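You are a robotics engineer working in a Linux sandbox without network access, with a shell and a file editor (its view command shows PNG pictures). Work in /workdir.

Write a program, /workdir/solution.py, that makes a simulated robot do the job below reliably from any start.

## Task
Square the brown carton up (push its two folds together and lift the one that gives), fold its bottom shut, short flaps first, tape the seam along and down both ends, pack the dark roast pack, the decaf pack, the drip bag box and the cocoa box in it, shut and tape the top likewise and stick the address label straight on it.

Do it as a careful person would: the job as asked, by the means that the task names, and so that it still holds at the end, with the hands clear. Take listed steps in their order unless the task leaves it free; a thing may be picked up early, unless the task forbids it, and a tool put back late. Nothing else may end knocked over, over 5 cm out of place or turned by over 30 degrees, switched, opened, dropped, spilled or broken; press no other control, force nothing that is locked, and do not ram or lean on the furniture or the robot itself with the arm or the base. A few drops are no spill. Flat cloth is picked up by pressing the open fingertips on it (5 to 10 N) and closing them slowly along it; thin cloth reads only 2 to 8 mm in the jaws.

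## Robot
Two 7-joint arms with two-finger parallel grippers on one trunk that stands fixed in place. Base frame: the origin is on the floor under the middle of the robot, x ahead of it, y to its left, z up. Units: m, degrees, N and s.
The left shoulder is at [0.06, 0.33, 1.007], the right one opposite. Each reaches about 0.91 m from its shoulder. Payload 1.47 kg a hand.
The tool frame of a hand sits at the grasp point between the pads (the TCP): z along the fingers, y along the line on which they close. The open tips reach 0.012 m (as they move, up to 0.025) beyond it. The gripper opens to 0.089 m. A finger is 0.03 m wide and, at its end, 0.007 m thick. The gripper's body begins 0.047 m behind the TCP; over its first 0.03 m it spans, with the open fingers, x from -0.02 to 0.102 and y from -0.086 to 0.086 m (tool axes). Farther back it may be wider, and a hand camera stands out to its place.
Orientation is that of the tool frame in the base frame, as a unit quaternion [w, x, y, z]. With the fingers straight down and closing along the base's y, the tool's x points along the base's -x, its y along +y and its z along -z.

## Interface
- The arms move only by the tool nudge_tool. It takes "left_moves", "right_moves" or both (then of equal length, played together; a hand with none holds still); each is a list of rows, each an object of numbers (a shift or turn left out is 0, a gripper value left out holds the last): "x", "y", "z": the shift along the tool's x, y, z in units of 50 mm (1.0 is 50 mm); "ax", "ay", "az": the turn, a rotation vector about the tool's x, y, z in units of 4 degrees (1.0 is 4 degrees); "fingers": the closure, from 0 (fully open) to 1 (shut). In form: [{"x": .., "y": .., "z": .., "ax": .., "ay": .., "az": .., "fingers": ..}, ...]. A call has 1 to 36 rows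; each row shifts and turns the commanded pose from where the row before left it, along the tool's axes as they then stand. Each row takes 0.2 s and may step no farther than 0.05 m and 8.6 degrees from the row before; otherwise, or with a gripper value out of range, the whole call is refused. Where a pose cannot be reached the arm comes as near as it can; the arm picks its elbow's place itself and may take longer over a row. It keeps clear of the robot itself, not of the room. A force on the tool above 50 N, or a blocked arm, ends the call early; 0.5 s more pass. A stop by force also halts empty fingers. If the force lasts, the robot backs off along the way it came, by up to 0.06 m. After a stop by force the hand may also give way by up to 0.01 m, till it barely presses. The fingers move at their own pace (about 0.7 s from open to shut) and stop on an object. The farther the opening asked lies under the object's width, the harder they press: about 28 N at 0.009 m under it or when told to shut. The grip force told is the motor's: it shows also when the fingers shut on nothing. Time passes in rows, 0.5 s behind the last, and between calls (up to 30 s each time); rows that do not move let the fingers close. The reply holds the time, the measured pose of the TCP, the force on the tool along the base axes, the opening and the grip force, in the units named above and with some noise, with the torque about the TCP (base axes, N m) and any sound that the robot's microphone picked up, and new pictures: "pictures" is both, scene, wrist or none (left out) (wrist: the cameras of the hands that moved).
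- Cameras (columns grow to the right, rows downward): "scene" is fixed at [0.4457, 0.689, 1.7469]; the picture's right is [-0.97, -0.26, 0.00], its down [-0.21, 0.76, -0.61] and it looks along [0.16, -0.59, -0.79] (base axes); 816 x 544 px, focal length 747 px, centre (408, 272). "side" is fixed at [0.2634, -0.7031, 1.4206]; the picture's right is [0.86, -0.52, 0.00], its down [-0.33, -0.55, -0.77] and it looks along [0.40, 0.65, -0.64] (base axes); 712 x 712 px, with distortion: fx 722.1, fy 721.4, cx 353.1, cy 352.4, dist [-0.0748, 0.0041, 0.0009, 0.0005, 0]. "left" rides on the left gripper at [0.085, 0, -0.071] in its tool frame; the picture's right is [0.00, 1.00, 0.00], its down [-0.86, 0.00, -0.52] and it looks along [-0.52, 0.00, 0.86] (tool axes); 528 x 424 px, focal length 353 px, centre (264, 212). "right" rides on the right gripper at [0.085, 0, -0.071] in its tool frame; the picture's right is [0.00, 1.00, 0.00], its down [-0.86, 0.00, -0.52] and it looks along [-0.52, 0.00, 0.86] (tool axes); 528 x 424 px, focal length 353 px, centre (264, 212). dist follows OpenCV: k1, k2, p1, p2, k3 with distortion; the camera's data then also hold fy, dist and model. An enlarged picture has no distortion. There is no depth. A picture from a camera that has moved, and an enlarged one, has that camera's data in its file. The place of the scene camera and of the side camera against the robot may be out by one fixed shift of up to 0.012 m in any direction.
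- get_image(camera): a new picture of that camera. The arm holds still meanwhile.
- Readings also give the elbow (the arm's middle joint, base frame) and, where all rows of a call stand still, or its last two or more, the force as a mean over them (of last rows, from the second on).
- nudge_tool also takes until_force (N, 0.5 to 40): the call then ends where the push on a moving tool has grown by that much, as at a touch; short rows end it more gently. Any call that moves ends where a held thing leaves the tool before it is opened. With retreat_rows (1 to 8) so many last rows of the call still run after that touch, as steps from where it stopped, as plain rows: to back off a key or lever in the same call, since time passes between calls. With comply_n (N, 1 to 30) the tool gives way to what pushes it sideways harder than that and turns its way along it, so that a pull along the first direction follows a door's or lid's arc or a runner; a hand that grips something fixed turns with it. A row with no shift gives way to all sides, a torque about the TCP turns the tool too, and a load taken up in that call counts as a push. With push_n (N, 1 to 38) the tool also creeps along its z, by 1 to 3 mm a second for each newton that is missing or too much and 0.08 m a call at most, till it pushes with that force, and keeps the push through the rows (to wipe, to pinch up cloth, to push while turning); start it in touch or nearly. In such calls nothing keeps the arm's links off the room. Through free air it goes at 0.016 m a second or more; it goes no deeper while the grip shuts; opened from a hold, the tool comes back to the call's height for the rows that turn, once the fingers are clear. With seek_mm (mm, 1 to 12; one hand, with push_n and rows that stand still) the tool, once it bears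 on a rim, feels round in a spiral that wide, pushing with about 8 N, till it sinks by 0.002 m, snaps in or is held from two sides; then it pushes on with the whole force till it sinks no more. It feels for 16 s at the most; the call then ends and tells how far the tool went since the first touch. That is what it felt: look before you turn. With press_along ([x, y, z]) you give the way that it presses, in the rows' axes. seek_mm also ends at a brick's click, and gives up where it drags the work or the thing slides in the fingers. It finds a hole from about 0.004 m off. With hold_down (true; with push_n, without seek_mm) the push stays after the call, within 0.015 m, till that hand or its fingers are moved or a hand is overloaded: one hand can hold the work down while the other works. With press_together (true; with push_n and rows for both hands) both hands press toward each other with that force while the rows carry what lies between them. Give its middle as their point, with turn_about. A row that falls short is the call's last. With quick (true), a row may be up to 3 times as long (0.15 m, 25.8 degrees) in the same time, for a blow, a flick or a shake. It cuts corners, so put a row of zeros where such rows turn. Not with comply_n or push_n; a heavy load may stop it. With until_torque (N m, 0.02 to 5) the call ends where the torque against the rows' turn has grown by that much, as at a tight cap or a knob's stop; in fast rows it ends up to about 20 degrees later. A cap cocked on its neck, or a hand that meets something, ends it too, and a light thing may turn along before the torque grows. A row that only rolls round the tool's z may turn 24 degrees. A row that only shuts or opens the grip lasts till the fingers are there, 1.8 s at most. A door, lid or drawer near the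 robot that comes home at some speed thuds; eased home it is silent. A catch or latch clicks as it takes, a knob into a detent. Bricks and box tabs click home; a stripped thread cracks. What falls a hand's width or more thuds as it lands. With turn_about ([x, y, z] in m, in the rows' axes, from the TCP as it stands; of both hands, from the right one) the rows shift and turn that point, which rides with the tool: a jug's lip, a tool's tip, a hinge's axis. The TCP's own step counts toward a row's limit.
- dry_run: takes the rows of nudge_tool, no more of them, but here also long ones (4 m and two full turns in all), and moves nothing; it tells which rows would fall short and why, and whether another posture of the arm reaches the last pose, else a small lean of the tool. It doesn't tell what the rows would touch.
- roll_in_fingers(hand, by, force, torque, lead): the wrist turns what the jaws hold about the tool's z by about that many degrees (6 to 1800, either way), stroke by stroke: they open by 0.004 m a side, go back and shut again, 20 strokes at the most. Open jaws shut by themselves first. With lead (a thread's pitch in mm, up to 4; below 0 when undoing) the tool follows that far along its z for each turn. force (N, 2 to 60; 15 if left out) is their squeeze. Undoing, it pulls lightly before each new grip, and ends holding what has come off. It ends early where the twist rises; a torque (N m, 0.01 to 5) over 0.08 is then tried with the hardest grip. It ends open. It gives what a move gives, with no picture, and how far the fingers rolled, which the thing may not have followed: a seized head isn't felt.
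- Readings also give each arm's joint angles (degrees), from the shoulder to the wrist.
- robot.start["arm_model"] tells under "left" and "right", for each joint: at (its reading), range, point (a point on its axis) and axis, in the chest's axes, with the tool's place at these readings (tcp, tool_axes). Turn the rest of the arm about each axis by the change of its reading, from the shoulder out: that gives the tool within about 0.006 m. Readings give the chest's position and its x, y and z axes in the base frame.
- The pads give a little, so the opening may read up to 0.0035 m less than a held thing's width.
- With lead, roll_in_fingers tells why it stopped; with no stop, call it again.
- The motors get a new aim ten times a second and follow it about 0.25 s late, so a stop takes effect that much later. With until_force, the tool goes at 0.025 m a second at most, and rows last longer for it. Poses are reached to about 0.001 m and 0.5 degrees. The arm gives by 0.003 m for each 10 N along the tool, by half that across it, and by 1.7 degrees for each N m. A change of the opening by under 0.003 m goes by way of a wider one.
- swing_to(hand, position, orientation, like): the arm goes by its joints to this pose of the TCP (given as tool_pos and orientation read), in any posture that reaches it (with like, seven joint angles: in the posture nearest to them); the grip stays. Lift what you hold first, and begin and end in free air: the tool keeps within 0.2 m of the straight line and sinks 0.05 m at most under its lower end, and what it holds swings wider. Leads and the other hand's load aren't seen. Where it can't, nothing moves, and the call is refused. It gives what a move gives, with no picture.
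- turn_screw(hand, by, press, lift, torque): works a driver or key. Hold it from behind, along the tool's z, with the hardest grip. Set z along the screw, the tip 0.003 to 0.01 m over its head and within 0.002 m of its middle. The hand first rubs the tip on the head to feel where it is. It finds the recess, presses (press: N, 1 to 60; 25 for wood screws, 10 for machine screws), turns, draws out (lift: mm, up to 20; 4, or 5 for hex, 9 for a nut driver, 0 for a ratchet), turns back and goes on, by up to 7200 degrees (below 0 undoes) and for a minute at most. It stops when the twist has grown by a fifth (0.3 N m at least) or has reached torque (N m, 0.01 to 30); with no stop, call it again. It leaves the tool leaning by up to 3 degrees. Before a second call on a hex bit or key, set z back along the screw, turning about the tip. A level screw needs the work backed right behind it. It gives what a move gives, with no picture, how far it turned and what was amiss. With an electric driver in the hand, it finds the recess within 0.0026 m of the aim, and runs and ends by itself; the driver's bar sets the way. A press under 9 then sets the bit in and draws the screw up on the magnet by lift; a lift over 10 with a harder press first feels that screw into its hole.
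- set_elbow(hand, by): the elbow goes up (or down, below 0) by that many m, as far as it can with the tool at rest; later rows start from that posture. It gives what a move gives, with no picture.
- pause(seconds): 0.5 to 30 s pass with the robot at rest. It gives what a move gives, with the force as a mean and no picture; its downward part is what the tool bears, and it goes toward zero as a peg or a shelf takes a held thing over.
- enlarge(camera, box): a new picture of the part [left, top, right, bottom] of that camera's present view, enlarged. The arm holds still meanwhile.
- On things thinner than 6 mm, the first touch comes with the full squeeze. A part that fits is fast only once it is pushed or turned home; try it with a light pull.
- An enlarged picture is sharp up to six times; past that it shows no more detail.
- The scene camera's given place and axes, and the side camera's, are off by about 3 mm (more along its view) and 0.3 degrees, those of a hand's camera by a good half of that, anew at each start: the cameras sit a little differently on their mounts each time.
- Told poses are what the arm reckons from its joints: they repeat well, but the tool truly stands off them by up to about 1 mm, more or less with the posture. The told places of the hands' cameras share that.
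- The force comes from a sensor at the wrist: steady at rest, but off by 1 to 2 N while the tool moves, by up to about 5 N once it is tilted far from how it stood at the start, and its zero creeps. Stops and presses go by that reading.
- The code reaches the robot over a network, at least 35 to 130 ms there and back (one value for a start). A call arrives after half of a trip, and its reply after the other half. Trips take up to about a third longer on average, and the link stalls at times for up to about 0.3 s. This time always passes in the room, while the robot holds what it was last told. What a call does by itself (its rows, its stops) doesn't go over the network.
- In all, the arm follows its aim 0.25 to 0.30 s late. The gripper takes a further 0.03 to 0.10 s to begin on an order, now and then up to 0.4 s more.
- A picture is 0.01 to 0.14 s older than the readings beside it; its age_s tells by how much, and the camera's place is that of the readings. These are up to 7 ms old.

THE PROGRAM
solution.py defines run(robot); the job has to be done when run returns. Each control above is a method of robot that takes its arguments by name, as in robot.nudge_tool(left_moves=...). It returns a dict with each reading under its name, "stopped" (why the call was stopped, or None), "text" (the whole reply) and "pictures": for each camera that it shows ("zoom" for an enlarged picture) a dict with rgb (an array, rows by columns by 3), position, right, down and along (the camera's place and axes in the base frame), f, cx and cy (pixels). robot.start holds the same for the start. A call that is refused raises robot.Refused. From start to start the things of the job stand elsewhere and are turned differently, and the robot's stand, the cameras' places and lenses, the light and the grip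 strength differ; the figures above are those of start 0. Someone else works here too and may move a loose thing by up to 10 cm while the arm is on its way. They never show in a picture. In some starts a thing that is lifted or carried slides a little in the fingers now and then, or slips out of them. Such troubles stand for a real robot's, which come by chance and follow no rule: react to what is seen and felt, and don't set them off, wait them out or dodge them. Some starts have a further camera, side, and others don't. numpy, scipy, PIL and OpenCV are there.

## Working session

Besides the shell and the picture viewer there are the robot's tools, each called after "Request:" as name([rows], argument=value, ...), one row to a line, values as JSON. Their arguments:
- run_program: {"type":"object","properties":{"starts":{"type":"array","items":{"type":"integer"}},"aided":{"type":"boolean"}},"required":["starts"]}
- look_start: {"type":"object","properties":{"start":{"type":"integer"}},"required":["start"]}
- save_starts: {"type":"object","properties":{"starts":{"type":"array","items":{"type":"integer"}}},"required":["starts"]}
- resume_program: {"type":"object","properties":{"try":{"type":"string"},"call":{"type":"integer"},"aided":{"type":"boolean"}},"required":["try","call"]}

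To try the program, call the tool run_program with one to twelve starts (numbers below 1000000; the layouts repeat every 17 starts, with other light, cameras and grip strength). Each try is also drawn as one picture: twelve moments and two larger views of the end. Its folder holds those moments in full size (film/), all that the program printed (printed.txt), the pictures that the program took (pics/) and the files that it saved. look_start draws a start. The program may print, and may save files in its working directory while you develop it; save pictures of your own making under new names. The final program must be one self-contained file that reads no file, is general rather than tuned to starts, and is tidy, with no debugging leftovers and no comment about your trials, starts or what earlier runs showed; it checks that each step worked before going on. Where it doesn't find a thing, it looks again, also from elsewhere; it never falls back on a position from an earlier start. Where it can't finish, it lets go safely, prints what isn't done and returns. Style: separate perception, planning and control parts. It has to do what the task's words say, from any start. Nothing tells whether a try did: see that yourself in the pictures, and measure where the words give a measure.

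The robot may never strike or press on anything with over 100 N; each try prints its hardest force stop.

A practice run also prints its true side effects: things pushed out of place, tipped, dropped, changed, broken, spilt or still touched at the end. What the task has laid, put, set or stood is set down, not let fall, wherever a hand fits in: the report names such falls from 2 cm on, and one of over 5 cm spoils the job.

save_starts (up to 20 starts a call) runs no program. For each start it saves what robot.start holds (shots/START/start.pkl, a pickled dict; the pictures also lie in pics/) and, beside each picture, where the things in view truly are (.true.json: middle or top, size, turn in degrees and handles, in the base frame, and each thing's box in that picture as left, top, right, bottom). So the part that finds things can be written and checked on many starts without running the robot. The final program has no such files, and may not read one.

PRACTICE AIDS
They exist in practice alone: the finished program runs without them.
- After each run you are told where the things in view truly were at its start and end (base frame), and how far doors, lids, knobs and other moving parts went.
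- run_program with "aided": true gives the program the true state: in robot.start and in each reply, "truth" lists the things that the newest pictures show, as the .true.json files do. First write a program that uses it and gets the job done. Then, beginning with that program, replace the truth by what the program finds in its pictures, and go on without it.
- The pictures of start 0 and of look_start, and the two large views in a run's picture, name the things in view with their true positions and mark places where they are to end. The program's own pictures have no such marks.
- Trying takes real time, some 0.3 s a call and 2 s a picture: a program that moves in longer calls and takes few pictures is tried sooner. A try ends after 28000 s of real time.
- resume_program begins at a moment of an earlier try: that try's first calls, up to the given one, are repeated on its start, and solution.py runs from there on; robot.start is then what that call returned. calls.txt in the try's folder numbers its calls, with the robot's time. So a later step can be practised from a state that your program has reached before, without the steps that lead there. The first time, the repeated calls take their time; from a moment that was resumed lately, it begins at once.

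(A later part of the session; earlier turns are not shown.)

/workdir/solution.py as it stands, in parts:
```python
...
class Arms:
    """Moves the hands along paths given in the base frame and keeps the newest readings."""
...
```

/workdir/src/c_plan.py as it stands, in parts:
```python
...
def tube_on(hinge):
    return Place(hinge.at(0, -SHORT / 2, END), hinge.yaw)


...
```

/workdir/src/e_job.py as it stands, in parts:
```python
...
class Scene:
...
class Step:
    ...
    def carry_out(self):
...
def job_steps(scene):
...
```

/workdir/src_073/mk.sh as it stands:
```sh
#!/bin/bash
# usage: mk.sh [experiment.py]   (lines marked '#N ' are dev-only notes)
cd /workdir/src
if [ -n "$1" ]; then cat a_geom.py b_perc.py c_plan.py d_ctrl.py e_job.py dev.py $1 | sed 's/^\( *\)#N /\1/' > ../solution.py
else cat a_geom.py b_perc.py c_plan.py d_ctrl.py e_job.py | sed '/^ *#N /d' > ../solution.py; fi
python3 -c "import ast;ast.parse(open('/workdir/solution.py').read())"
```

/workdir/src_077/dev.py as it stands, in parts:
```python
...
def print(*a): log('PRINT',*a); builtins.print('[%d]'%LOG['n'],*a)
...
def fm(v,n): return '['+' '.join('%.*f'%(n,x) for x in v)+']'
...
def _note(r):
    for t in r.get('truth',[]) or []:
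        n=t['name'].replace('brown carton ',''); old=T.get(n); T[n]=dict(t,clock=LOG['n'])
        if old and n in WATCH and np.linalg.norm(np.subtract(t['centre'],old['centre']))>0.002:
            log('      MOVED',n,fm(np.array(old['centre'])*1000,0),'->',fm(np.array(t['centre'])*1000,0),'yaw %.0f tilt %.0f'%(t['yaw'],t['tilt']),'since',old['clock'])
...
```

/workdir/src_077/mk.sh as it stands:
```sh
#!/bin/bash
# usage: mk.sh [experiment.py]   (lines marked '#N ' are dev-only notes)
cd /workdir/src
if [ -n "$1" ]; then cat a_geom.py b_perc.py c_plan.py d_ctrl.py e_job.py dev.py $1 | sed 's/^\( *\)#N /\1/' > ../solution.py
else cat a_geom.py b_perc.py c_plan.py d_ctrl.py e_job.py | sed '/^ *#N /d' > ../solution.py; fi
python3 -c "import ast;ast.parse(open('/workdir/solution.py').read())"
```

```bash
cd /workdir; sed -n 1700,2160p solution.py
```

```text
        arms.go('left', short_flaps_hold(box, 0.03), short_flaps_hold(box, 0.07), short_flaps_hold(box, 0.125))

    def crease_short_flap(self, end):
        arms, box = self.arms, self.scene.box
        arms.go('right', short_flap_pose(box, end, 0, 0.035))
        arms.settle('right')
        arms.go('right', short_flap_pose(box, end, 0, 0.011))
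        arms.go('right', short_flap_pose(box, end, 0), step=0.004)
        arms.go('right', *[short_flap_pose(box, end, angle) for angle in sweep(0, CREASE, 5)])
        arms.go('right', *[short_flap_pose(box, end, angle, 0.003 + (CREASE - angle) * 0.0002)
                           for angle in sweep(CREASE, 50, 10)], short_flap_pose(box, end, 45, 0.05))

    def fold_long_flap(self, hand):
        arms, box = self.arms, self.scene.box
        arms.go(hand, long_flap_pose(box, hand, 0, 0.008))
        if not arms.go(hand, *[long_flap_pose(box, hand, angle, -0.003) for angle in (0, 8, 16, 24)], guard=14):
            arms.go(hand, long_flap_pose(box, hand, 0, 0.02))
            raise Trouble('a long flap is jammed')
        arms.go(hand, *[long_flap_pose(box, hand, angle, -0.003) for angle in sweep(24, 90, 7)],
                long_flap_pose(box, hand, 90, -0.012), step=0.012)


class Fetching(Step):
    """Sees that the gun lies on its side plate in its own lane, and brings it there if it has fallen."""

    TRIES, LOOK_FIRST = 6, True

    def __init__(self, scene):
        super().__init__(scene, 'fetching the tape gun')
        self.laying = None

    def act(self):
        arms, scene = self.arms, self.scene
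        gun = scene.see_fallen_gun()
        obstacles = [carton_block(scene.box, LID + 0.05), *scene.goods.values()]
        grasp = find_handle_grasp(gun, obstacles)
        if grasp is not None:
            self.laying = Laying(gun, grasp, gun_lane(scene.gun_place))
            self.lift(grasp)
            self.put_back()
        elif slide := find_gun_slide(gun, obstacles):
            arms.slide('right', *slide)
        else:
            raise Trouble('it cannot be reached')

    def done(self):
        return self.scene.gun_is_handy()

    def lift(self, grasp):
        arms, way_up = self.arms, lifting_clear('right', grasp, self.laying.above()[0][2])
        arms.go('right', *turning('right', arms.aim['right'], way_up[-1]), *way_up[:0:-1], width=FETCH_OPENING)
        arms.settle('right')
        if not arms.go('right', way_up[0], grasp, guard=10) or not 0.016 < arms.grip('right', 0) < 0.036:
            arms.grip('right', FETCH_OPENING)
            raise Trouble('the fingers have missed the handle')
        arms.carrying['right'] = True
        arms.go('right', *way_up, step=0.02)

    def put_back(self):
        arms, laying, box = self.arms, self.laying, self.scene.box
        with suppress(OutOfReach):
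            if arms.aim['right'][0][1] > box.point[1] - 0.15:
                over = raised('right', arms.aim['right'], box.point[2] + RIM + laying.length)
                arms.go('right', over, raised('right', (laying.above()[0], over[1]), over[0][2]), step=0.02)
        with suppress(OutOfReach):
            arms.go('right', *turning('right', arms.aim['right'], laying.above()), step=0.02, turn=6)
        arms.go('right', laying.hanging(0.07), step=0.02, turn=6)
        arms.go('right', laying.hanging(-0.03), guard=5)
        arms.go('right', *laying.arc(arms.aim['right']), guard=20)
        arms.release('right', FETCH_OPENING)
        self.scene.gun = laying.lane
        arms.shift('right', 0.01 * Z - 0.05 * laying.lane.x, step=0.012)
        arms.go('right', *lifting_clear('right', arms.aim['right']))
        arms.go('right', *turning('right', arms.aim['right'], ready_pose('right')))
        arms.home('right')


class GunStep(Step):
    """A step in which the right hand carries the tape gun."""

    def put_back(self):
        self.return_gun()

    def take_gun(self):
        arms, scene, gun = self.arms, self.scene, self.scene.gun
        arms.go('right', gun_grasp(gun, 0.15), gun_grasp(gun, 0.07), width=GUN_OPENING)
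        arms.settle('right')
        near = find_gun([scene.view('right')], gun)
        if near is None or near.gap_to(gun) > 0.012:
            raise Trouble('the gun is no longer where it was')
        scene.gun_place = scene.gun_place or gun
        if not arms.go('right', gun_grasp(gun), guard=12) or not 0.017 < arms.grip('right', 0) < 0.027:
            arms.grip('right', GUN_OPENING)
            raise Trouble('the fingers have missed the handle')
        arms.carrying['right'] = True
        arms.go('right', gun_grasp(gun, 0.02), gun_lifted(gun), step=0.02)

    def return_gun(self):
        arms, gun = self.arms, self.scene.gun_place
        if arms.aim['right'][0][2] > 1.05:
            arms.go('right', GUN_RETURN)
        arms.go('right', gun_lifted(gun), gun_grasp(gun, 0.14))
        arms.go('right', gun_grasp(gun, 0.02), gun_grasp(gun, -0.001), guard=20)
        arms.release('right', GUN_OPENING)
        arms.go('right', gun_grasp(gun, 0.06), gun_grasp(gun, 0.15))
        self.scene.gun = gun
        arms.home('right')


class Tidying(GunStep):
    """Sees that the gun lies where it belongs, and carries it there if it does not."""

    NEEDED, LOOK_FIRST = False, True

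    def act(self):
        Fetching(self.scene).carry_out()
        self.take_gun()
        self.return_gun()

    def done(self):
        scene = self.scene
        if scene.gun_is_handy() and is_near(scene.gun, scene.gun_place, 0.03, 18):
            scene.gun_place = None
        self.arms.home()
        return scene.gun_place is None


class Taping(GunStep):
    TRIES = 5

    def __init__(self, scene, opening):
        super().__init__(scene, 'taping its ' + opening.name)
        self.opening, self.track, self.in_one_piece = opening, None, False

    def act(self):
        Fetching(self.scene).carry_out()
        if not is_near(self.scene.box, self.scene.work, *WORK_PLAY):
            self.arms.home()
            Placing(self.scene, 'moving the carton back').carry_out()
        self.take_gun()
        self.straighten_gun()
        self.lay_tape()
        self.return_gun()

    def done(self):
        scene, self.track = self.scene, None
        box = scene.see_carton((self.opening.shut, scene.box), (self.opening.folded, scene.box))
        if box.shape is self.opening.folded or not self.in_one_piece or tape_on_seam(box, scene.views[0]) < CLEAR_TAPE:
            return False
        near, far = scene.views_from(tape_views(box))
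        self.arms.home()
        return tape_on_leg(box, near, -1) > CLEAR_TAPE and tape_on_leg(box, far, 1) > FAINT_TAPE

    def put_back(self):
        self.arms.home('left')
        if self.track is not None:
            self.leave_track()
        self.return_gun()

    def straighten_gun(self):
        """The gun's weight turns it in the fingers; turn it back against the left fingertips."""
        arms = self.arms
        arms.go('right', GUN_WAYPOINT, GUN_HANGING)
        arms.home('left')
        arms.go('left', shifted(GUN_STOP, 0.12 * Y), GUN_STOP, width=0)
        arms.settle()
        for _ in range(6):
            gap = (arms.pose('left')[0] - GUN_STOP[0] + STRAIGHT.point - arms.pose('right')[0]) @ STRAIGHT.x
            if gap < 0.001:
                break
            if not arms.shift('right', gap * STRAIGHT.x, guard=14):
                arms.shift('right', -0.05 * STRAIGHT.x)
                raise Trouble('the gun does not straighten')
        arms.shift('right', -0.05 * STRAIGHT.x)
        arms.go('left', shifted(GUN_STOP, 0.12 * Y))

    def confirm_carton(self):
        """Look again with the free hand; the earlier look with both stands unless it has moved."""
        scene, box = self.scene, self.scene.box
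        if scene.see_carton((box.shape, box), hands=('left',)).gap_to(box) < 0.015:
            scene.box = box
        if not is_near(scene.box, scene.work, *WORK_PLAY):
            raise Trouble('the carton has been pushed aside')
        return scene.box

    def roll(self, normal, depth, poses, free, wanted):
        """Lead the roller over a face through poses (functions of the depth), keeping its push."""
        for pose in poses:
            self.arms.go('right', pose(depth), step=0.01)
            force = self.arms.force('right') - free
            depth += float(np.clip((wanted - force @ normal) / STIFFNESS, -0.003, 0.003))
            if force @ np.cross(self.track.box.y, normal) > 6:
                self.arms.shift('right', 0.02 * normal)
                raise Trouble('the gun does not roll')
        return depth

    def lay_tape(self):
        arms, box = self.arms, self.confirm_carton()
        self.track = track = Track(box)
        arms.go_both({'left': (ready_pose('left')[0] + 0.04 * Z, seam_hold(box, 0)[1]), 'right': track.above()},
                     widths={'left': SEAM_HOLD_WIDTH})
        free_top = arms.force('right')
        arms.go('right', (arms.aim['right'][0], track.end_wall(END_LEG, 0)[1]))
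        free_end = arms.force('right')
        arms.go('right', track.above(), track.before())
        arms.swing('right', track.before(), ELBOW_OUT_POSTURE)
        arms.set_elbow('right', box.point[2] + 0.24)
        arms.go('right', track.start_wall(START_LEG, -0.025))
        arms.go('left', seam_hold(box, 0.10), seam_hold(box, 0.07))
        arms.settle()
        arms.go('left', seam_hold(box, -0.0145), step=0.015)
        self.tape_start_wall()
        self.tape_end_wall(self.tape_seam(free_top), free_end)
        arms.go('left', flank_hold(box, 0.0), flank_hold(box, 0.03), step=0.012)
        arms.home('left')
        self.leave_track()

    def tape_start_wall(self):
        arms, track, normal = self.arms, self.track, self.track.box.x
        free, arms.sounds = arms.force('right'), ''
        depth, push = arms.feel('right', lambda d: track.start_wall(START_LEG, d), normal, -0.013, 0.024, 1.5)
        track.lengthen(push / STIFFNESS - depth)
        depth = self.roll(normal, 0.005, [partial(track.start_wall, down) for down in (START_LEG, 0.03, 0.008)], free, 5.5)
        if 'rip' not in arms.sounds:
            arms.shift('right', 0.02 * normal)
            raise Trouble('the tape does not stick')
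        arms.sounds = ''
        arms.go('right', *track.first_corner(depth, 0.0025))

    def tape_seam(self, free):
        """Once the tape holds the flaps, the left hand makes way; gives the roller's depth."""
        arms, track, box = self.arms, self.track, self.track.box
        depth = self.roll(Z, 0.005, [partial(track.top, x) for x in (0.082, 0.075)], free, 8)
        arms.go('left', seam_hold(box, 0.0), seam_hold(box, 0.025), step=0.012)
        arms.go('left', flank_hold(box, 0.03), flank_hold(box, 0.004), width=0)
        arms.go('left', flank_hold(box, -0.0125), step=0.006)
        return self.roll(Z, depth, [partial(track.top, x) for x in (0.02, -0.045, 0.012 - END)], free, 8)

    def tape_end_wall(self, top_depth, free):
        """At the leg's foot the gun tips forward until its blade cuts the tape."""
        arms, track = self.arms, self.track
        arms.go('right', *track.second_corner(top_depth - 0.001, 0.003))
        self.in_one_piece = 'snap' not in arms.sounds
        leg = [partial(track.end_wall, down) for down in (0.006, 0.010, 0.016, 0.030, END_LEG)]
        depth = self.roll(-track.box.x, 0.004, leg, free, 5.5)
        arms.sounds = ''
        for swing in (-50, -44, -38, -32):
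            arms.go('right', track.end_wall(END_LEG, depth - 0.0028, swing), step=0.02)
            if 'snap' in arms.sounds:
                break
        arms.go('right', track.end_wall(END_LEG, -0.03, swing), track.after())

    def leave_track(self):
        track, self.track = self.track, None
        for pose in (track.above(), track.before()):
            with suppress(OutOfReach):
                self.arms.go('right', pose)
        self.arms.set_elbow('right', 1.3)


class Packing(Step):
    TRIES = 4

    def __init__(self, scene, name):
        super().__init__(scene, 'packing the ' + name)
        self.name, self.grasp = name, None

    @property
    def hand(self):
        return self.scene.hand_for[self.name]

    def act(self):
        for _ in range(3):
            self.pick()
            if not on_end(self.scene.goods[self.name]):
                self.put_in()
                return
            self.lay_flat()

    def done(self):
        scene, hand = self.scene, self.hand
        good = good_in_stack(scene.box, hand, scene.goods[self.name], scene.packed)
        self.arms.go(hand, self.high(stack_entry(scene.box, hand, good)))
        good = find_good([scene.view(hand)], self.name, good, (good.top - good.size[2], carton_floor(scene.box)))
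        self.arms.home(hand)
        box = scene.see_carton((TOP.open, scene.box))
        if good is None or carton_block(box).distance(good.point) > -0.015:
            return False
        scene.packed.append(good)
        del scene.goods[self.name]
        return True

    def put_back(self):
        self.arms.go(self.hand, *turning(self.hand, self.arms.aim[self.hand], self.high(self.grasp)),
                     shifted(self.grasp, 0.075 * Z))
        self.set_down(self.grasp)
        self.arms.go(self.hand, shifted(self.grasp, 0.075 * Z), self.high(self.grasp))

    def high(self, pose):
        """The pose at a height where the carried good clears the carton's flaps."""
        return raised(self.hand, pose, self.scene.box.point[2] + RIM + 0.022 + self.scene.goods[self.name].size[2])

    def surroundings(self):
        """What is in the way of a good that is slid over the table, and what is in the way of the hand."""
        solid = self.scene.solids(self.name) + [carton_block(self.scene.box)]
        return solid, solid + [label_block(self.scene.label)]

    def reach(self):
        """Bring the open hand over the good, which is first slid free if need be; gives the grasp."""
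        arms, scene, hand, name = self.arms, self.scene, self.hand, self.name
        solid, obstacles = self.surroundings()
        for _ in range(5):
            good = scene.see_good(name)
            grasp = find_grasp(hand, good, obstacles)
            if grasp is None:
                slide = find_slide(hand, good, solid, obstacles, lambda there: find_grasp(hand, there, obstacles))
                if slide is None:
                    break
                arms.slide(hand, *slide)
                scene.goods[name] = good.moved(slide[1])
                continue
            arms.go(hand, self.high(grasp), shifted(grasp, 0.075 * Z), width=good.size[1] + GOOD_GRIP_PLAY)
            arms.settle(hand)
            near = find_good([scene.view(hand)], name, good)
            if near is not None and near.gap_to(good) < 0.012:
                scene.goods[name] = near
                return good_grasp(near, azimuth_of(grasp[1][:, 0]) + wrap(near.yaw - good.yaw, 180))
            arms.go(hand, self.high(grasp))
        raise Trouble('it cannot be reached')

    def pick(self):
        arms, hand = self.arms, self.hand
        self.grasp = grasp = self.reach()
        width = self.scene.goods[self.name].size[1]
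        arms.go(hand, shifted(grasp, 0.035 * Z))
        if not arms.go(hand, grasp, guard=8) or abs(arms.grip(hand, 0) - width) > 0.006:
            arms.grip(hand, width + GOOD_GRIP_PLAY)
            raise Trouble('the fingers have missed it')
        arms.carrying[hand] = True
        arms.go(hand, shifted(grasp, 0.02 * Z), step=0.01)
        arms.go(hand, shifted(grasp, 0.075 * Z), self.high(grasp))

    def lay_flat(self):
        """A good that has fallen on its end is too tall for the carton."""
        arms, hand = self.arms, self.hand
        pose = find_lay_down(hand, self.scene.goods[self.name], self.surroundings()[1])
        if pose is None:
            raise Trouble('there is no room to lay it flat')
        over = self.high((pose[0], leaning(camera=azimuth_of(pose[1][:, 0]))))
        arms.go(hand, *turning(hand, arms.aim[hand], over), shifted(pose, 0.12 * Z), shifted(pose, 0.03 * Z))
        arms.settle(hand)
        self.set_down(pose)
        arms.go(hand, shifted(pose, 0.03 * Z), shifted(pose, 0.12 * Z), over)
        arms.home(hand)

    def put_in(self):
        arms, scene, hand = self.arms, self.scene, self.hand
        good = good_in_stack(scene.box, hand, scene.goods[self.name], scene.packed)
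        spot, entry = good_grasp(good, good.yaw), stack_entry(scene.box, hand, good)
        arms.go(hand, *turning(hand, arms.aim[hand], self.high(entry)))
        arms.settle(hand)
        clear = max([other.top - good.top + good.size[2] for other in scene.packed] + [0]) + 0.022
        if not arms.go(hand, shifted(entry, clear * Z), shifted(spot, clear * Z), guard=9):
            raise Trouble('it does not go in')
        self.set_down(spot)
        arms.go(hand, shifted(spot, 0.04 * Z), shifted(entry, 0.06 * Z), self.high(entry), step=0.025)

    def set_down(self, pose):
        """Lower the good until it bears, though it may have slid in the fingers, and let it go."""
        arms, hand = self.arms, self.hand
        if arms.go(hand, shifted(pose, 0.006 * Z), guard=7):
            arms.feel(hand, lambda depth: shifted(pose, -depth * Z), Z, -0.002, 0.055, 3.0)
        elif arms.aim[hand][0][2] > pose[0][2] + 0.022:
            raise Trouble('something is in its way')
        arms.release(hand, self.scene.goods[self.name].size[1] + 0.012)


class Labelling(Step):
    TRIES = 2

    def act(self):
        spot = label_spot(self.scene.box)
        self.peel(self.scene.see_label())
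        self.lay(spot)

    def done(self):
        scene = self.scene
        spot = label_spot(scene.see_carton((TOP.shut, scene.box)))
        label = find_label(scene.views, spot.point[2])
        return label is not None and label.gap_to(spot) < 0.02 and abs(wrap(label.yaw - spot.yaw, 180)) < 5

    def peel(self, label):
        arms = self.arms
        arms.go('left', LABEL_WAYPOINT, label_hold(label, 22, -0.04, 0.12), label_hold(label, 20, -0.04, 0.003), width=0.028)
        arms.settle('left')
        arms.go('left', label_hold(label, 17, 0, 0.003), step=0.01)
        arms.grip('left', 0.008)
        arms.grip('left', 0)
        arms.go('left', label_hold(label, 17, 0, 0.012), label_hold(label, 17, -0.01, 0.05), step=0.005)
        arms.go('left', label_hold(label, 17, -0.02, 0.16), step=0.02)

    def lay(self, spot):
        """The far end goes down first and is dabbed on; then the near end is let go and dabbed."""
        def dab(x, y):
            arms.go('right', shifted(arms.aim['right'], (depth + 0.01) * Z), label_dab(spot, x, y, 0.01),
                    label_dab(spot, x, y, -depth), step=0.008)

        arms = self.arms
        arms.go('left', label_laying(spot, 0.12), label_laying(spot, 0.065), step=0.02)
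        arms.settle('left')
        arms.go('left', *[label_laying(spot, height) for height in sweep(0.065, 0.012, 0.004)])
        arms.go('right', label_dab(spot, 0.035, 0, 0.12), label_dab(spot, 0.035, 0, 0.03), width=0)
        arms.settle('right')
        depth, _ = arms.feel('right', lambda depth: label_dab(spot, 0.035, 0, -depth), Z, 0.0, 0.02, 5)
        dab(0, 0)
        arms.grip('left', 0.008)
        arms.shift('left', 0.003 * Z - 0.03 * spot.x, step=0.003)
        arms.shift('left', 0.06 * Z - 0.03 * spot.x)
        arms.home('left')
        for x, y in ((-1, 0), (-1, 1), (0, 1), (1, 1), (1, -1), (0, -1), (-1, -1)):
            dab(0.037 * x, 0.03 * y)
        arms.shift('right', 0.08 * Z)
        arms.home('right')


def job_steps(scene):
    return [Survey(scene, 'finding the things'),
            Squaring(scene),
            StandingUp(scene, 'standing it bottom-up'),
            Folding(scene, BOTTOM),
            Taping(scene, BOTTOM),
            Tidying(scene, 'putting the tape gun back'),
            TurningOver(scene, 'turning it over'),
            *[Packing(scene, name) for name in GOODS],
            Folding(scene, TOP),
            Taping(scene, TOP),
            Tidying(scene, 'putting the tape gun back again'),
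            Labelling(scene, 'sticking the label on')]


def run(robot):
    steps, undone = job_steps(Scene(Arms(robot))), []
    while steps:
        step = steps.pop(0)
        try:
            step.carry_out()
        except GivenUp as reason:
            print('Given up: %s.' % reason)
            undone.append(step)
            if not step.let_go() or step.NEEDED:
                break
    if undone:
        print('Not done: %s.' % '; '.join(step.text for step in undone + steps))
    else:
        print('The carton is packed, taped and labelled.')
```

```bash
cd /workdir; cat src/dev.py; cat src/x11.py; cat src/x15.py; cat dev/l.sh; cat dev/lint.py | head -60
```

```text
# ---- development overlay
import time,builtins,pickle,traceback
_LOGF=open('log.txt','w')
def log(*a): builtins.print(*a,file=_LOGF,flush=True)
def print(*a): log('PRINT',*a); builtins.print('[%d]'%LOG['n'],*a)
np.set_printoptions(precision=4, suppress=True, linewidth=200)
def fm(v,n): return '['+' '.join('%.*f'%(n,x) for x in v)+']'
T={}; LOG={'t0':time.time(),'n':0}
WATCH=list(GOODS)+['red tape gun','address label']
def _note(r):
    for t in r.get('truth',[]) or []:
        n=t['name'].replace('brown carton ',''); old=T.get(n); T[n]=dict(t,clock=LOG['n'])
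        if old and n in WATCH and np.linalg.norm(np.subtract(t['centre'],old['centre']))>0.002:
            log('      MOVED',n,fm(np.array(old['centre'])*1000,0),'->',fm(np.array(t['centre'])*1000,0),'yaw %.0f tilt %.0f'%(t['yaw'],t['tilt']),'since',old['clock'])
def cstate():
    if 'brown carton' not in T: return ''
    c=T['brown carton']
    return 'C%s y%.0f t%.0f '%(fm(np.array(c['centre'])*1000,0),c['yaw'],c['tilt'])+' '.join('%s=%.0f'%(''.join(w[0] for w in n.replace('back','k').split()[:2]),t['now']) for n,t in sorted(T.items()) if 'now' in t and n not in('left wall','back wall') and abs(t['now'])>2)
_call0=Arms._call
def _call(s,control,**a):
    r=_call0(s,control,**a); LOG['n']+=1; LOG['clock']=r['clock']
    hs=[h for h in HANDS if h+'_moves' in a or a.get('hand')==h]
    odd=' '.join('%s'%str(r[k])[:110] for k in r if 'reach' in k or k in('heard','stopped') and r[k])
    log('%d t%.1f/%.0f '%(LOG['n'],r['clock'],time.time()-LOG['t0'])+' | '.join('%s%s F%s w%.0f q%s'%(h[0],fm(s.pose(h)[0]*1000,0),fm(s.force(h),1),s.width(h)*1000,fm(r[h+'_joint angles'],0)) for h in hs),('!! '+odd) if odd else '')
    _note(r); c=cstate()
    if c!=LOG.get('c'): log('      ',c); LOG['c']=c
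    return r
Arms._call=_call
def _pic(s,camera):
    r=s.robot.get_image(camera=camera); LOG['n']+=1; log(LOG['n'],'t%.1f/%.0f'%(s.readings['clock'],time.time()-LOG['t0']),'pic',camera,LOG.get('tag')); _note(r); log('      ',cstate()); p=r['pictures'][camera]
    pickle.dump(dict(p,rgb=cv2.imencode('.png',np.ascontiguousarray(p['rgb']))[1],tag=LOG.get('tag'),camera=camera,truth=r.get('truth'),T=dict(T),clock=s.readings['clock'],width=s.readings.get(camera+'_width'),pose=s.pose(camera) if camera in HANDS else None),open('d_%03d_%s.pkl'%(LOG['n'],camera),'wb'))
    return p
Arms.picture=_pic
def _n(s,t,h='right'):
    a=s.arms; p,R=a.pose(h); q,Q=a.aim[h]
    log('      #',t,'dev',fm(Q.T@(p-q)*1000,1),fm(np.degrees(Rotation.from_matrix(Q.T@R).as_rotvec()),1),'tq',fm(R.T@a.readings[h+'_wrist_torque'],2),'el',fm(a.readings[h+'_elbow'],2))
Step.note=_n
def fresh(n,k=4): return n in T and T[n]['clock']>=LOG['n']-k
def true_carton(guess,shape):
    c=T['brown carton']; ang=[T[n]['now'] if n!='back wall' else 180-T[n]['now'] for n in('left wall','right wall','back wall') if fresh(n)]
    skew=(ang[0]-90) if ang else 0
    if shape is TUBE:
        yaw=wrap(c['yaw']+90,180); b=Place(np.array(c['centre'])-0.0968*heading(yaw+90),yaw,-90); b.point[2]=TABLE+END; b.skew=skew; return b
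    yaw=WORK_YAW+wrap(c['yaw']-WORK_YAW,180); p=Place(c['centre'],yaw)
    if fresh('back wall'): m=(np.array(c['centre'])+np.array(T['back wall']['centre']))/2
    else: m=min((p.at(0,s*0.0968,0) for s in(-1,1)),key=lambda q:np.linalg.norm((q-guess.point)[:2]))
    m[2]=shape.middle; b=Place(m,yaw); b.skew=skew; return b
_find_carton=find_carton; _best_fit=best_fit
def best_fit(fits,least):
    fits=list(fits); LOG['sup']=max([f[1] for f in fits],default=0); return _best_fit(fits,least)
def shape_name(shape): return 'TUBE' if shape is TUBE else next(o.name+'.'+n for o in(BOTTOM,TOP) for n,v in vars(o).items() if v is shape)
def find_carton(views,guesses):
    b=_find_carton(views,guesses)
    if b is None: print('   NO FIT',shape_name(guesses[0][0]),'sup %.2f'%LOG['sup']); return b
    if 'brown carton' not in T:
        log('   fit',shape_name(b.shape),fm(b.point*1000,0),'%.1f skew %.1f'%(b.yaw,b.skew),fm(b.flaps.values(),0),'sup %.2f'%LOG['sup']); return b
    t=true_carton(b,b.shape); e=t.axes.T@(b.point-t.point)*1000; ey=wrap(b.yaw-t.yaw,180)
    log('   fit err',shape_name(b.shape),fm(e,1),'%.1f'%ey,'skew %.1f/%.1f'%(b.skew,t.skew),fm(b.flaps.values(),0),'sup %.2f'%LOG['sup'])
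    if np.linalg.norm(e)>6 or abs(ey)>3: print('   BAD FIT',shape_name(b.shape),fm(e,1),'%.1f'%ey,'sup %.2f'%LOG['sup'])
    return b
def _tagged(name,tag):
    f=getattr(Scene,name)
    def g(s,*a,**k):
        old=LOG.get('tag'); LOG['tag']=tag(*a); log('   >',LOG['tag'])
        try: r=f(s,*a,**k)
        finally: LOG['tag']=old
        if isinstance(r,Place): log('   <',fm(r.point*1000,0),'%.1f'%r.yaw,'skew %.1f'%getattr(r,'skew',0),'z',fm(r.z,2),'sup %.2f'%LOG.get('sup',0))
        return r
    setattr(Scene,name,g)
_tagged('see_good',lambda n:'good '+n); _tagged('gun_is_handy',lambda:'gun'); _tagged('see_fallen_gun',lambda:'fallen'); _tagged('see_label',lambda:'label'); _tagged('see_flat',lambda:'flat'); _tagged('see_carton',lambda *g:'carton '+shape_name(g[0][0]))
_carry0=Step.carry_out
def _carry(s):
    LOG['tag']=s.text; log('=== STEP',s.text,'call',LOG['n']); d0=s.done
    def done():
        r=d0(); log('   done?',r)
        if not r and not s.LOOK_FIRST: print('   not done:',s.text)
        return r
    s.done=done
    return _carry0(s)
Step.carry_out=_carry
_let_go0=Step.let_go
def _let_go(s):
    s.arms.picture('scene'); return _let_go0(s)
Step.let_go=_let_go
_run0=run
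def whole(robot):
    _note(robot.start); _run0(robot); print('t%.0f wall %.0f'%(LOG.get('clock',0),time.time()-LOG['t0']))
def run(robot): whole(robot)
CASES=[(0,0),(0,4),(0,-4),(0,8),(0,-8),(4,0),(-4,0),(0,0)]
def run(robot):
    _note(robot.start); arms=Arms(robot); scene=Scene(arms); st=Taping(scene,BOTTOM); arms.carrying['right']=True
    box=Place((0.61194,-0.036,0.891),-41.617)
    arms.go('left',seam_hold(box,-0.0145),step=0.015)
    for dx,dz in CASES:
        log('CASE',dx,dz); out=[]
        st.track=track=Track(Place(box.at(0,0,dz/1000),box.yaw))
        try:
            fc=track.first_corner
            def first_corner(*a):
                out.append('wall:'+arms.sounds.replace(' ','').replace('None','')); arms.sounds=''
                track.box=Place(track.box.at(dx/1000),box.yaw); return fc(*a)
            track.first_corner=first_corner
            st.tape_start_wall()
            out.append('corner:%s F%s'%(arms.sounds.strip(),fm(box.axes.T@arms.force('right'),1))); arms.sounds=''
            for x in (0.082,0.075):
                arms.go('right',track.top(x,0.005),step=0.01)
                out.append('top:%s F%s'%(arms.sounds.strip(),fm(box.axes.T@arms.force('right'),1))); arms.sounds=''
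            for sw in (30,45,55):
                arms.go('right',track.pose(0.075,LID+ROLLER_RADIUS-0.002,sw),step=0.02)
                if 'snap' in arms.sounds: break
            out.append('cut %d %s'%(sw,arms.sounds.strip())); arms.sounds=''
        except Trouble as t: out.append(str(t))
        print(dx,dz,'len %.1f'%((track.roller[0]-0.185)*1000),' | '.join(out))
        arms.shift('right',0.04*Z+0.02*box.x); track=Track(box)
        arms.go('right',track.before(),track.start_wall(START_LEG,-0.025)); arms.wait(0.5); arms.rebase('right')
#!/bin/bash
# l.sh run_start from to [width] [keepq]: log lines between calls
f=$(ls /workdir/runs/$1*/log.txt)
awk -v a=$2 -v b=$3 '/^[0-9]+ /{n=$1} n>=a&&n<=b' $f | if [ -z "$5" ]; then sed 's/ q\[[^]]*\]//g'; else cat; fi | sed -e 's/ el \[.*//; s/ dev \[[^]]*\] \[[^]]*\]//; s/; the commanded pose.*//; s/ \(t[0-9]*\)\.[0-9]\/[0-9]*//; s/  */ /g' | awk '/^ ?C\[/{if($0==p)next;p=$0} {print}' | cut -c1-${4:-150}
import ast,sys,builtins,symtable,re
src=''.join(open('/workdir/src/'+f).read() for f in ('a_geom.py','b_perc.py','c_plan.py','d_ctrl.py','e_job.py'))
tree=ast.parse(src); top=symtable.symtable(src,'s','exec')
glob={s.get_name() for s in top.get_symbols() if s.is_assigned() or s.is_imported() or s.is_namespace()}
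used=set()
def walk(t):
    for s in t.get_symbols():
        if s.is_referenced() and (s.is_global() or t is top):
            used.add(s.get_name())
            if s.get_name() not in glob and not hasattr(builtins,s.get_name()): print('UNDEFINED',s.get_name(),'in',t.get_name())
        if t.get_type()=='function' and s.is_local() and not s.is_referenced() and not s.get_name().startswith(('_','.')) and not any(s.get_name() in c.get_identifiers() for c in t.get_children()): print('unused local',s.get_name(),'in',t.get_name())
    for c in t.get_children(): walk(c)
walk(top)
print('unused globals',sorted(glob-used))
st={n.attr for n in ast.walk(tree) if isinstance(n,ast.Attribute) and isinstance(n.ctx,ast.Store)}
ld={n.attr for n in ast.walk(tree) if isinstance(n,ast.Attribute) and isinstance(n.ctx,ast.Load)}
meth={f.name for c in tree.body if isinstance(c,ast.ClassDef) for f in c.body if isinstance(f,ast.FunctionDef)}
cls={t.id for c in tree.body if isinstance(c,ast.ClassDef) for f in c.body if isinstance(f,ast.Assign) for tt in f.targets for t in ast.walk(tt) if isinstance(t,ast.Name)}
print('unused attrs',sorted((st|meth)-ld-{'__init__'}))
print('foreign attrs',sorted(ld-st-meth-cls))
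print('long lines',[i+1 for i,l in enumerate(src.split('\n')) if len(l)>125], 'lines',src.count('\n'))
```

```bash
cd /workdir; cat > src/x16.py <<'EOF'
def run(robot):
    _note(robot.start); scene=Scene(Arms(robot)); steps=job_steps(scene)[:3]
    for step in steps:
        try: step.carry_out()
        except GivenUp as g: print('GIVEN UP',g); return
        if isinstance(step,Squaring):
            t=tube_on(step.hinge); print('tube off',fm((scene.box.point-t.point)[:2]*1000,0),'dyaw %.1f skew %.1f'%(scene.box.yaw-t.yaw,scene.box.skew))
    print('standing off',fm((scene.box.point-scene.work.point)[:2]*1000,0),'yaw %.1f skew %.1f'%(scene.box.yaw,scene.box.skew),'t%.0f'%LOG['clock'])
EOF
cp solution.py /tmp/clean_keep.py; src/mk.sh x16.py; grep -n "" src/e_job.py | awk 'length>130' ; grep -n "" src/c_plan.py | awk 'length>130'; awk 'length>120 {print FILENAME": "FNR": "length}' /tmp/clean_keep.py
```

```text
560:            #N self.note('push %.1f drag %.1f depth %.1f' % (force @ normal, force @ np.cross(self.track.box.y, normal), depth * 1000))
761:        #N label is None or self.note('label %.1f %.1f %.1f' % (*(spot.axes.T @ (label.point - spot.point))[:2] * 1000, wrap(label.yaw - spot.yaw, 180)))
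/tmp/clean_keep.py: 419: 121
/tmp/clean_keep.py: 429: 122
/tmp/clean_keep.py: 537: 122
/tmp/clean_keep.py: 708: 121
/tmp/clean_keep.py: 907: 124
/tmp/clean_keep.py: 1039: 122
/tmp/clean_keep.py: 1413: 124
/tmp/clean_keep.py: 1663: 125
/tmp/clean_keep.py: 1922: 123
/tmp/clean_keep.py: 2093: 125
```

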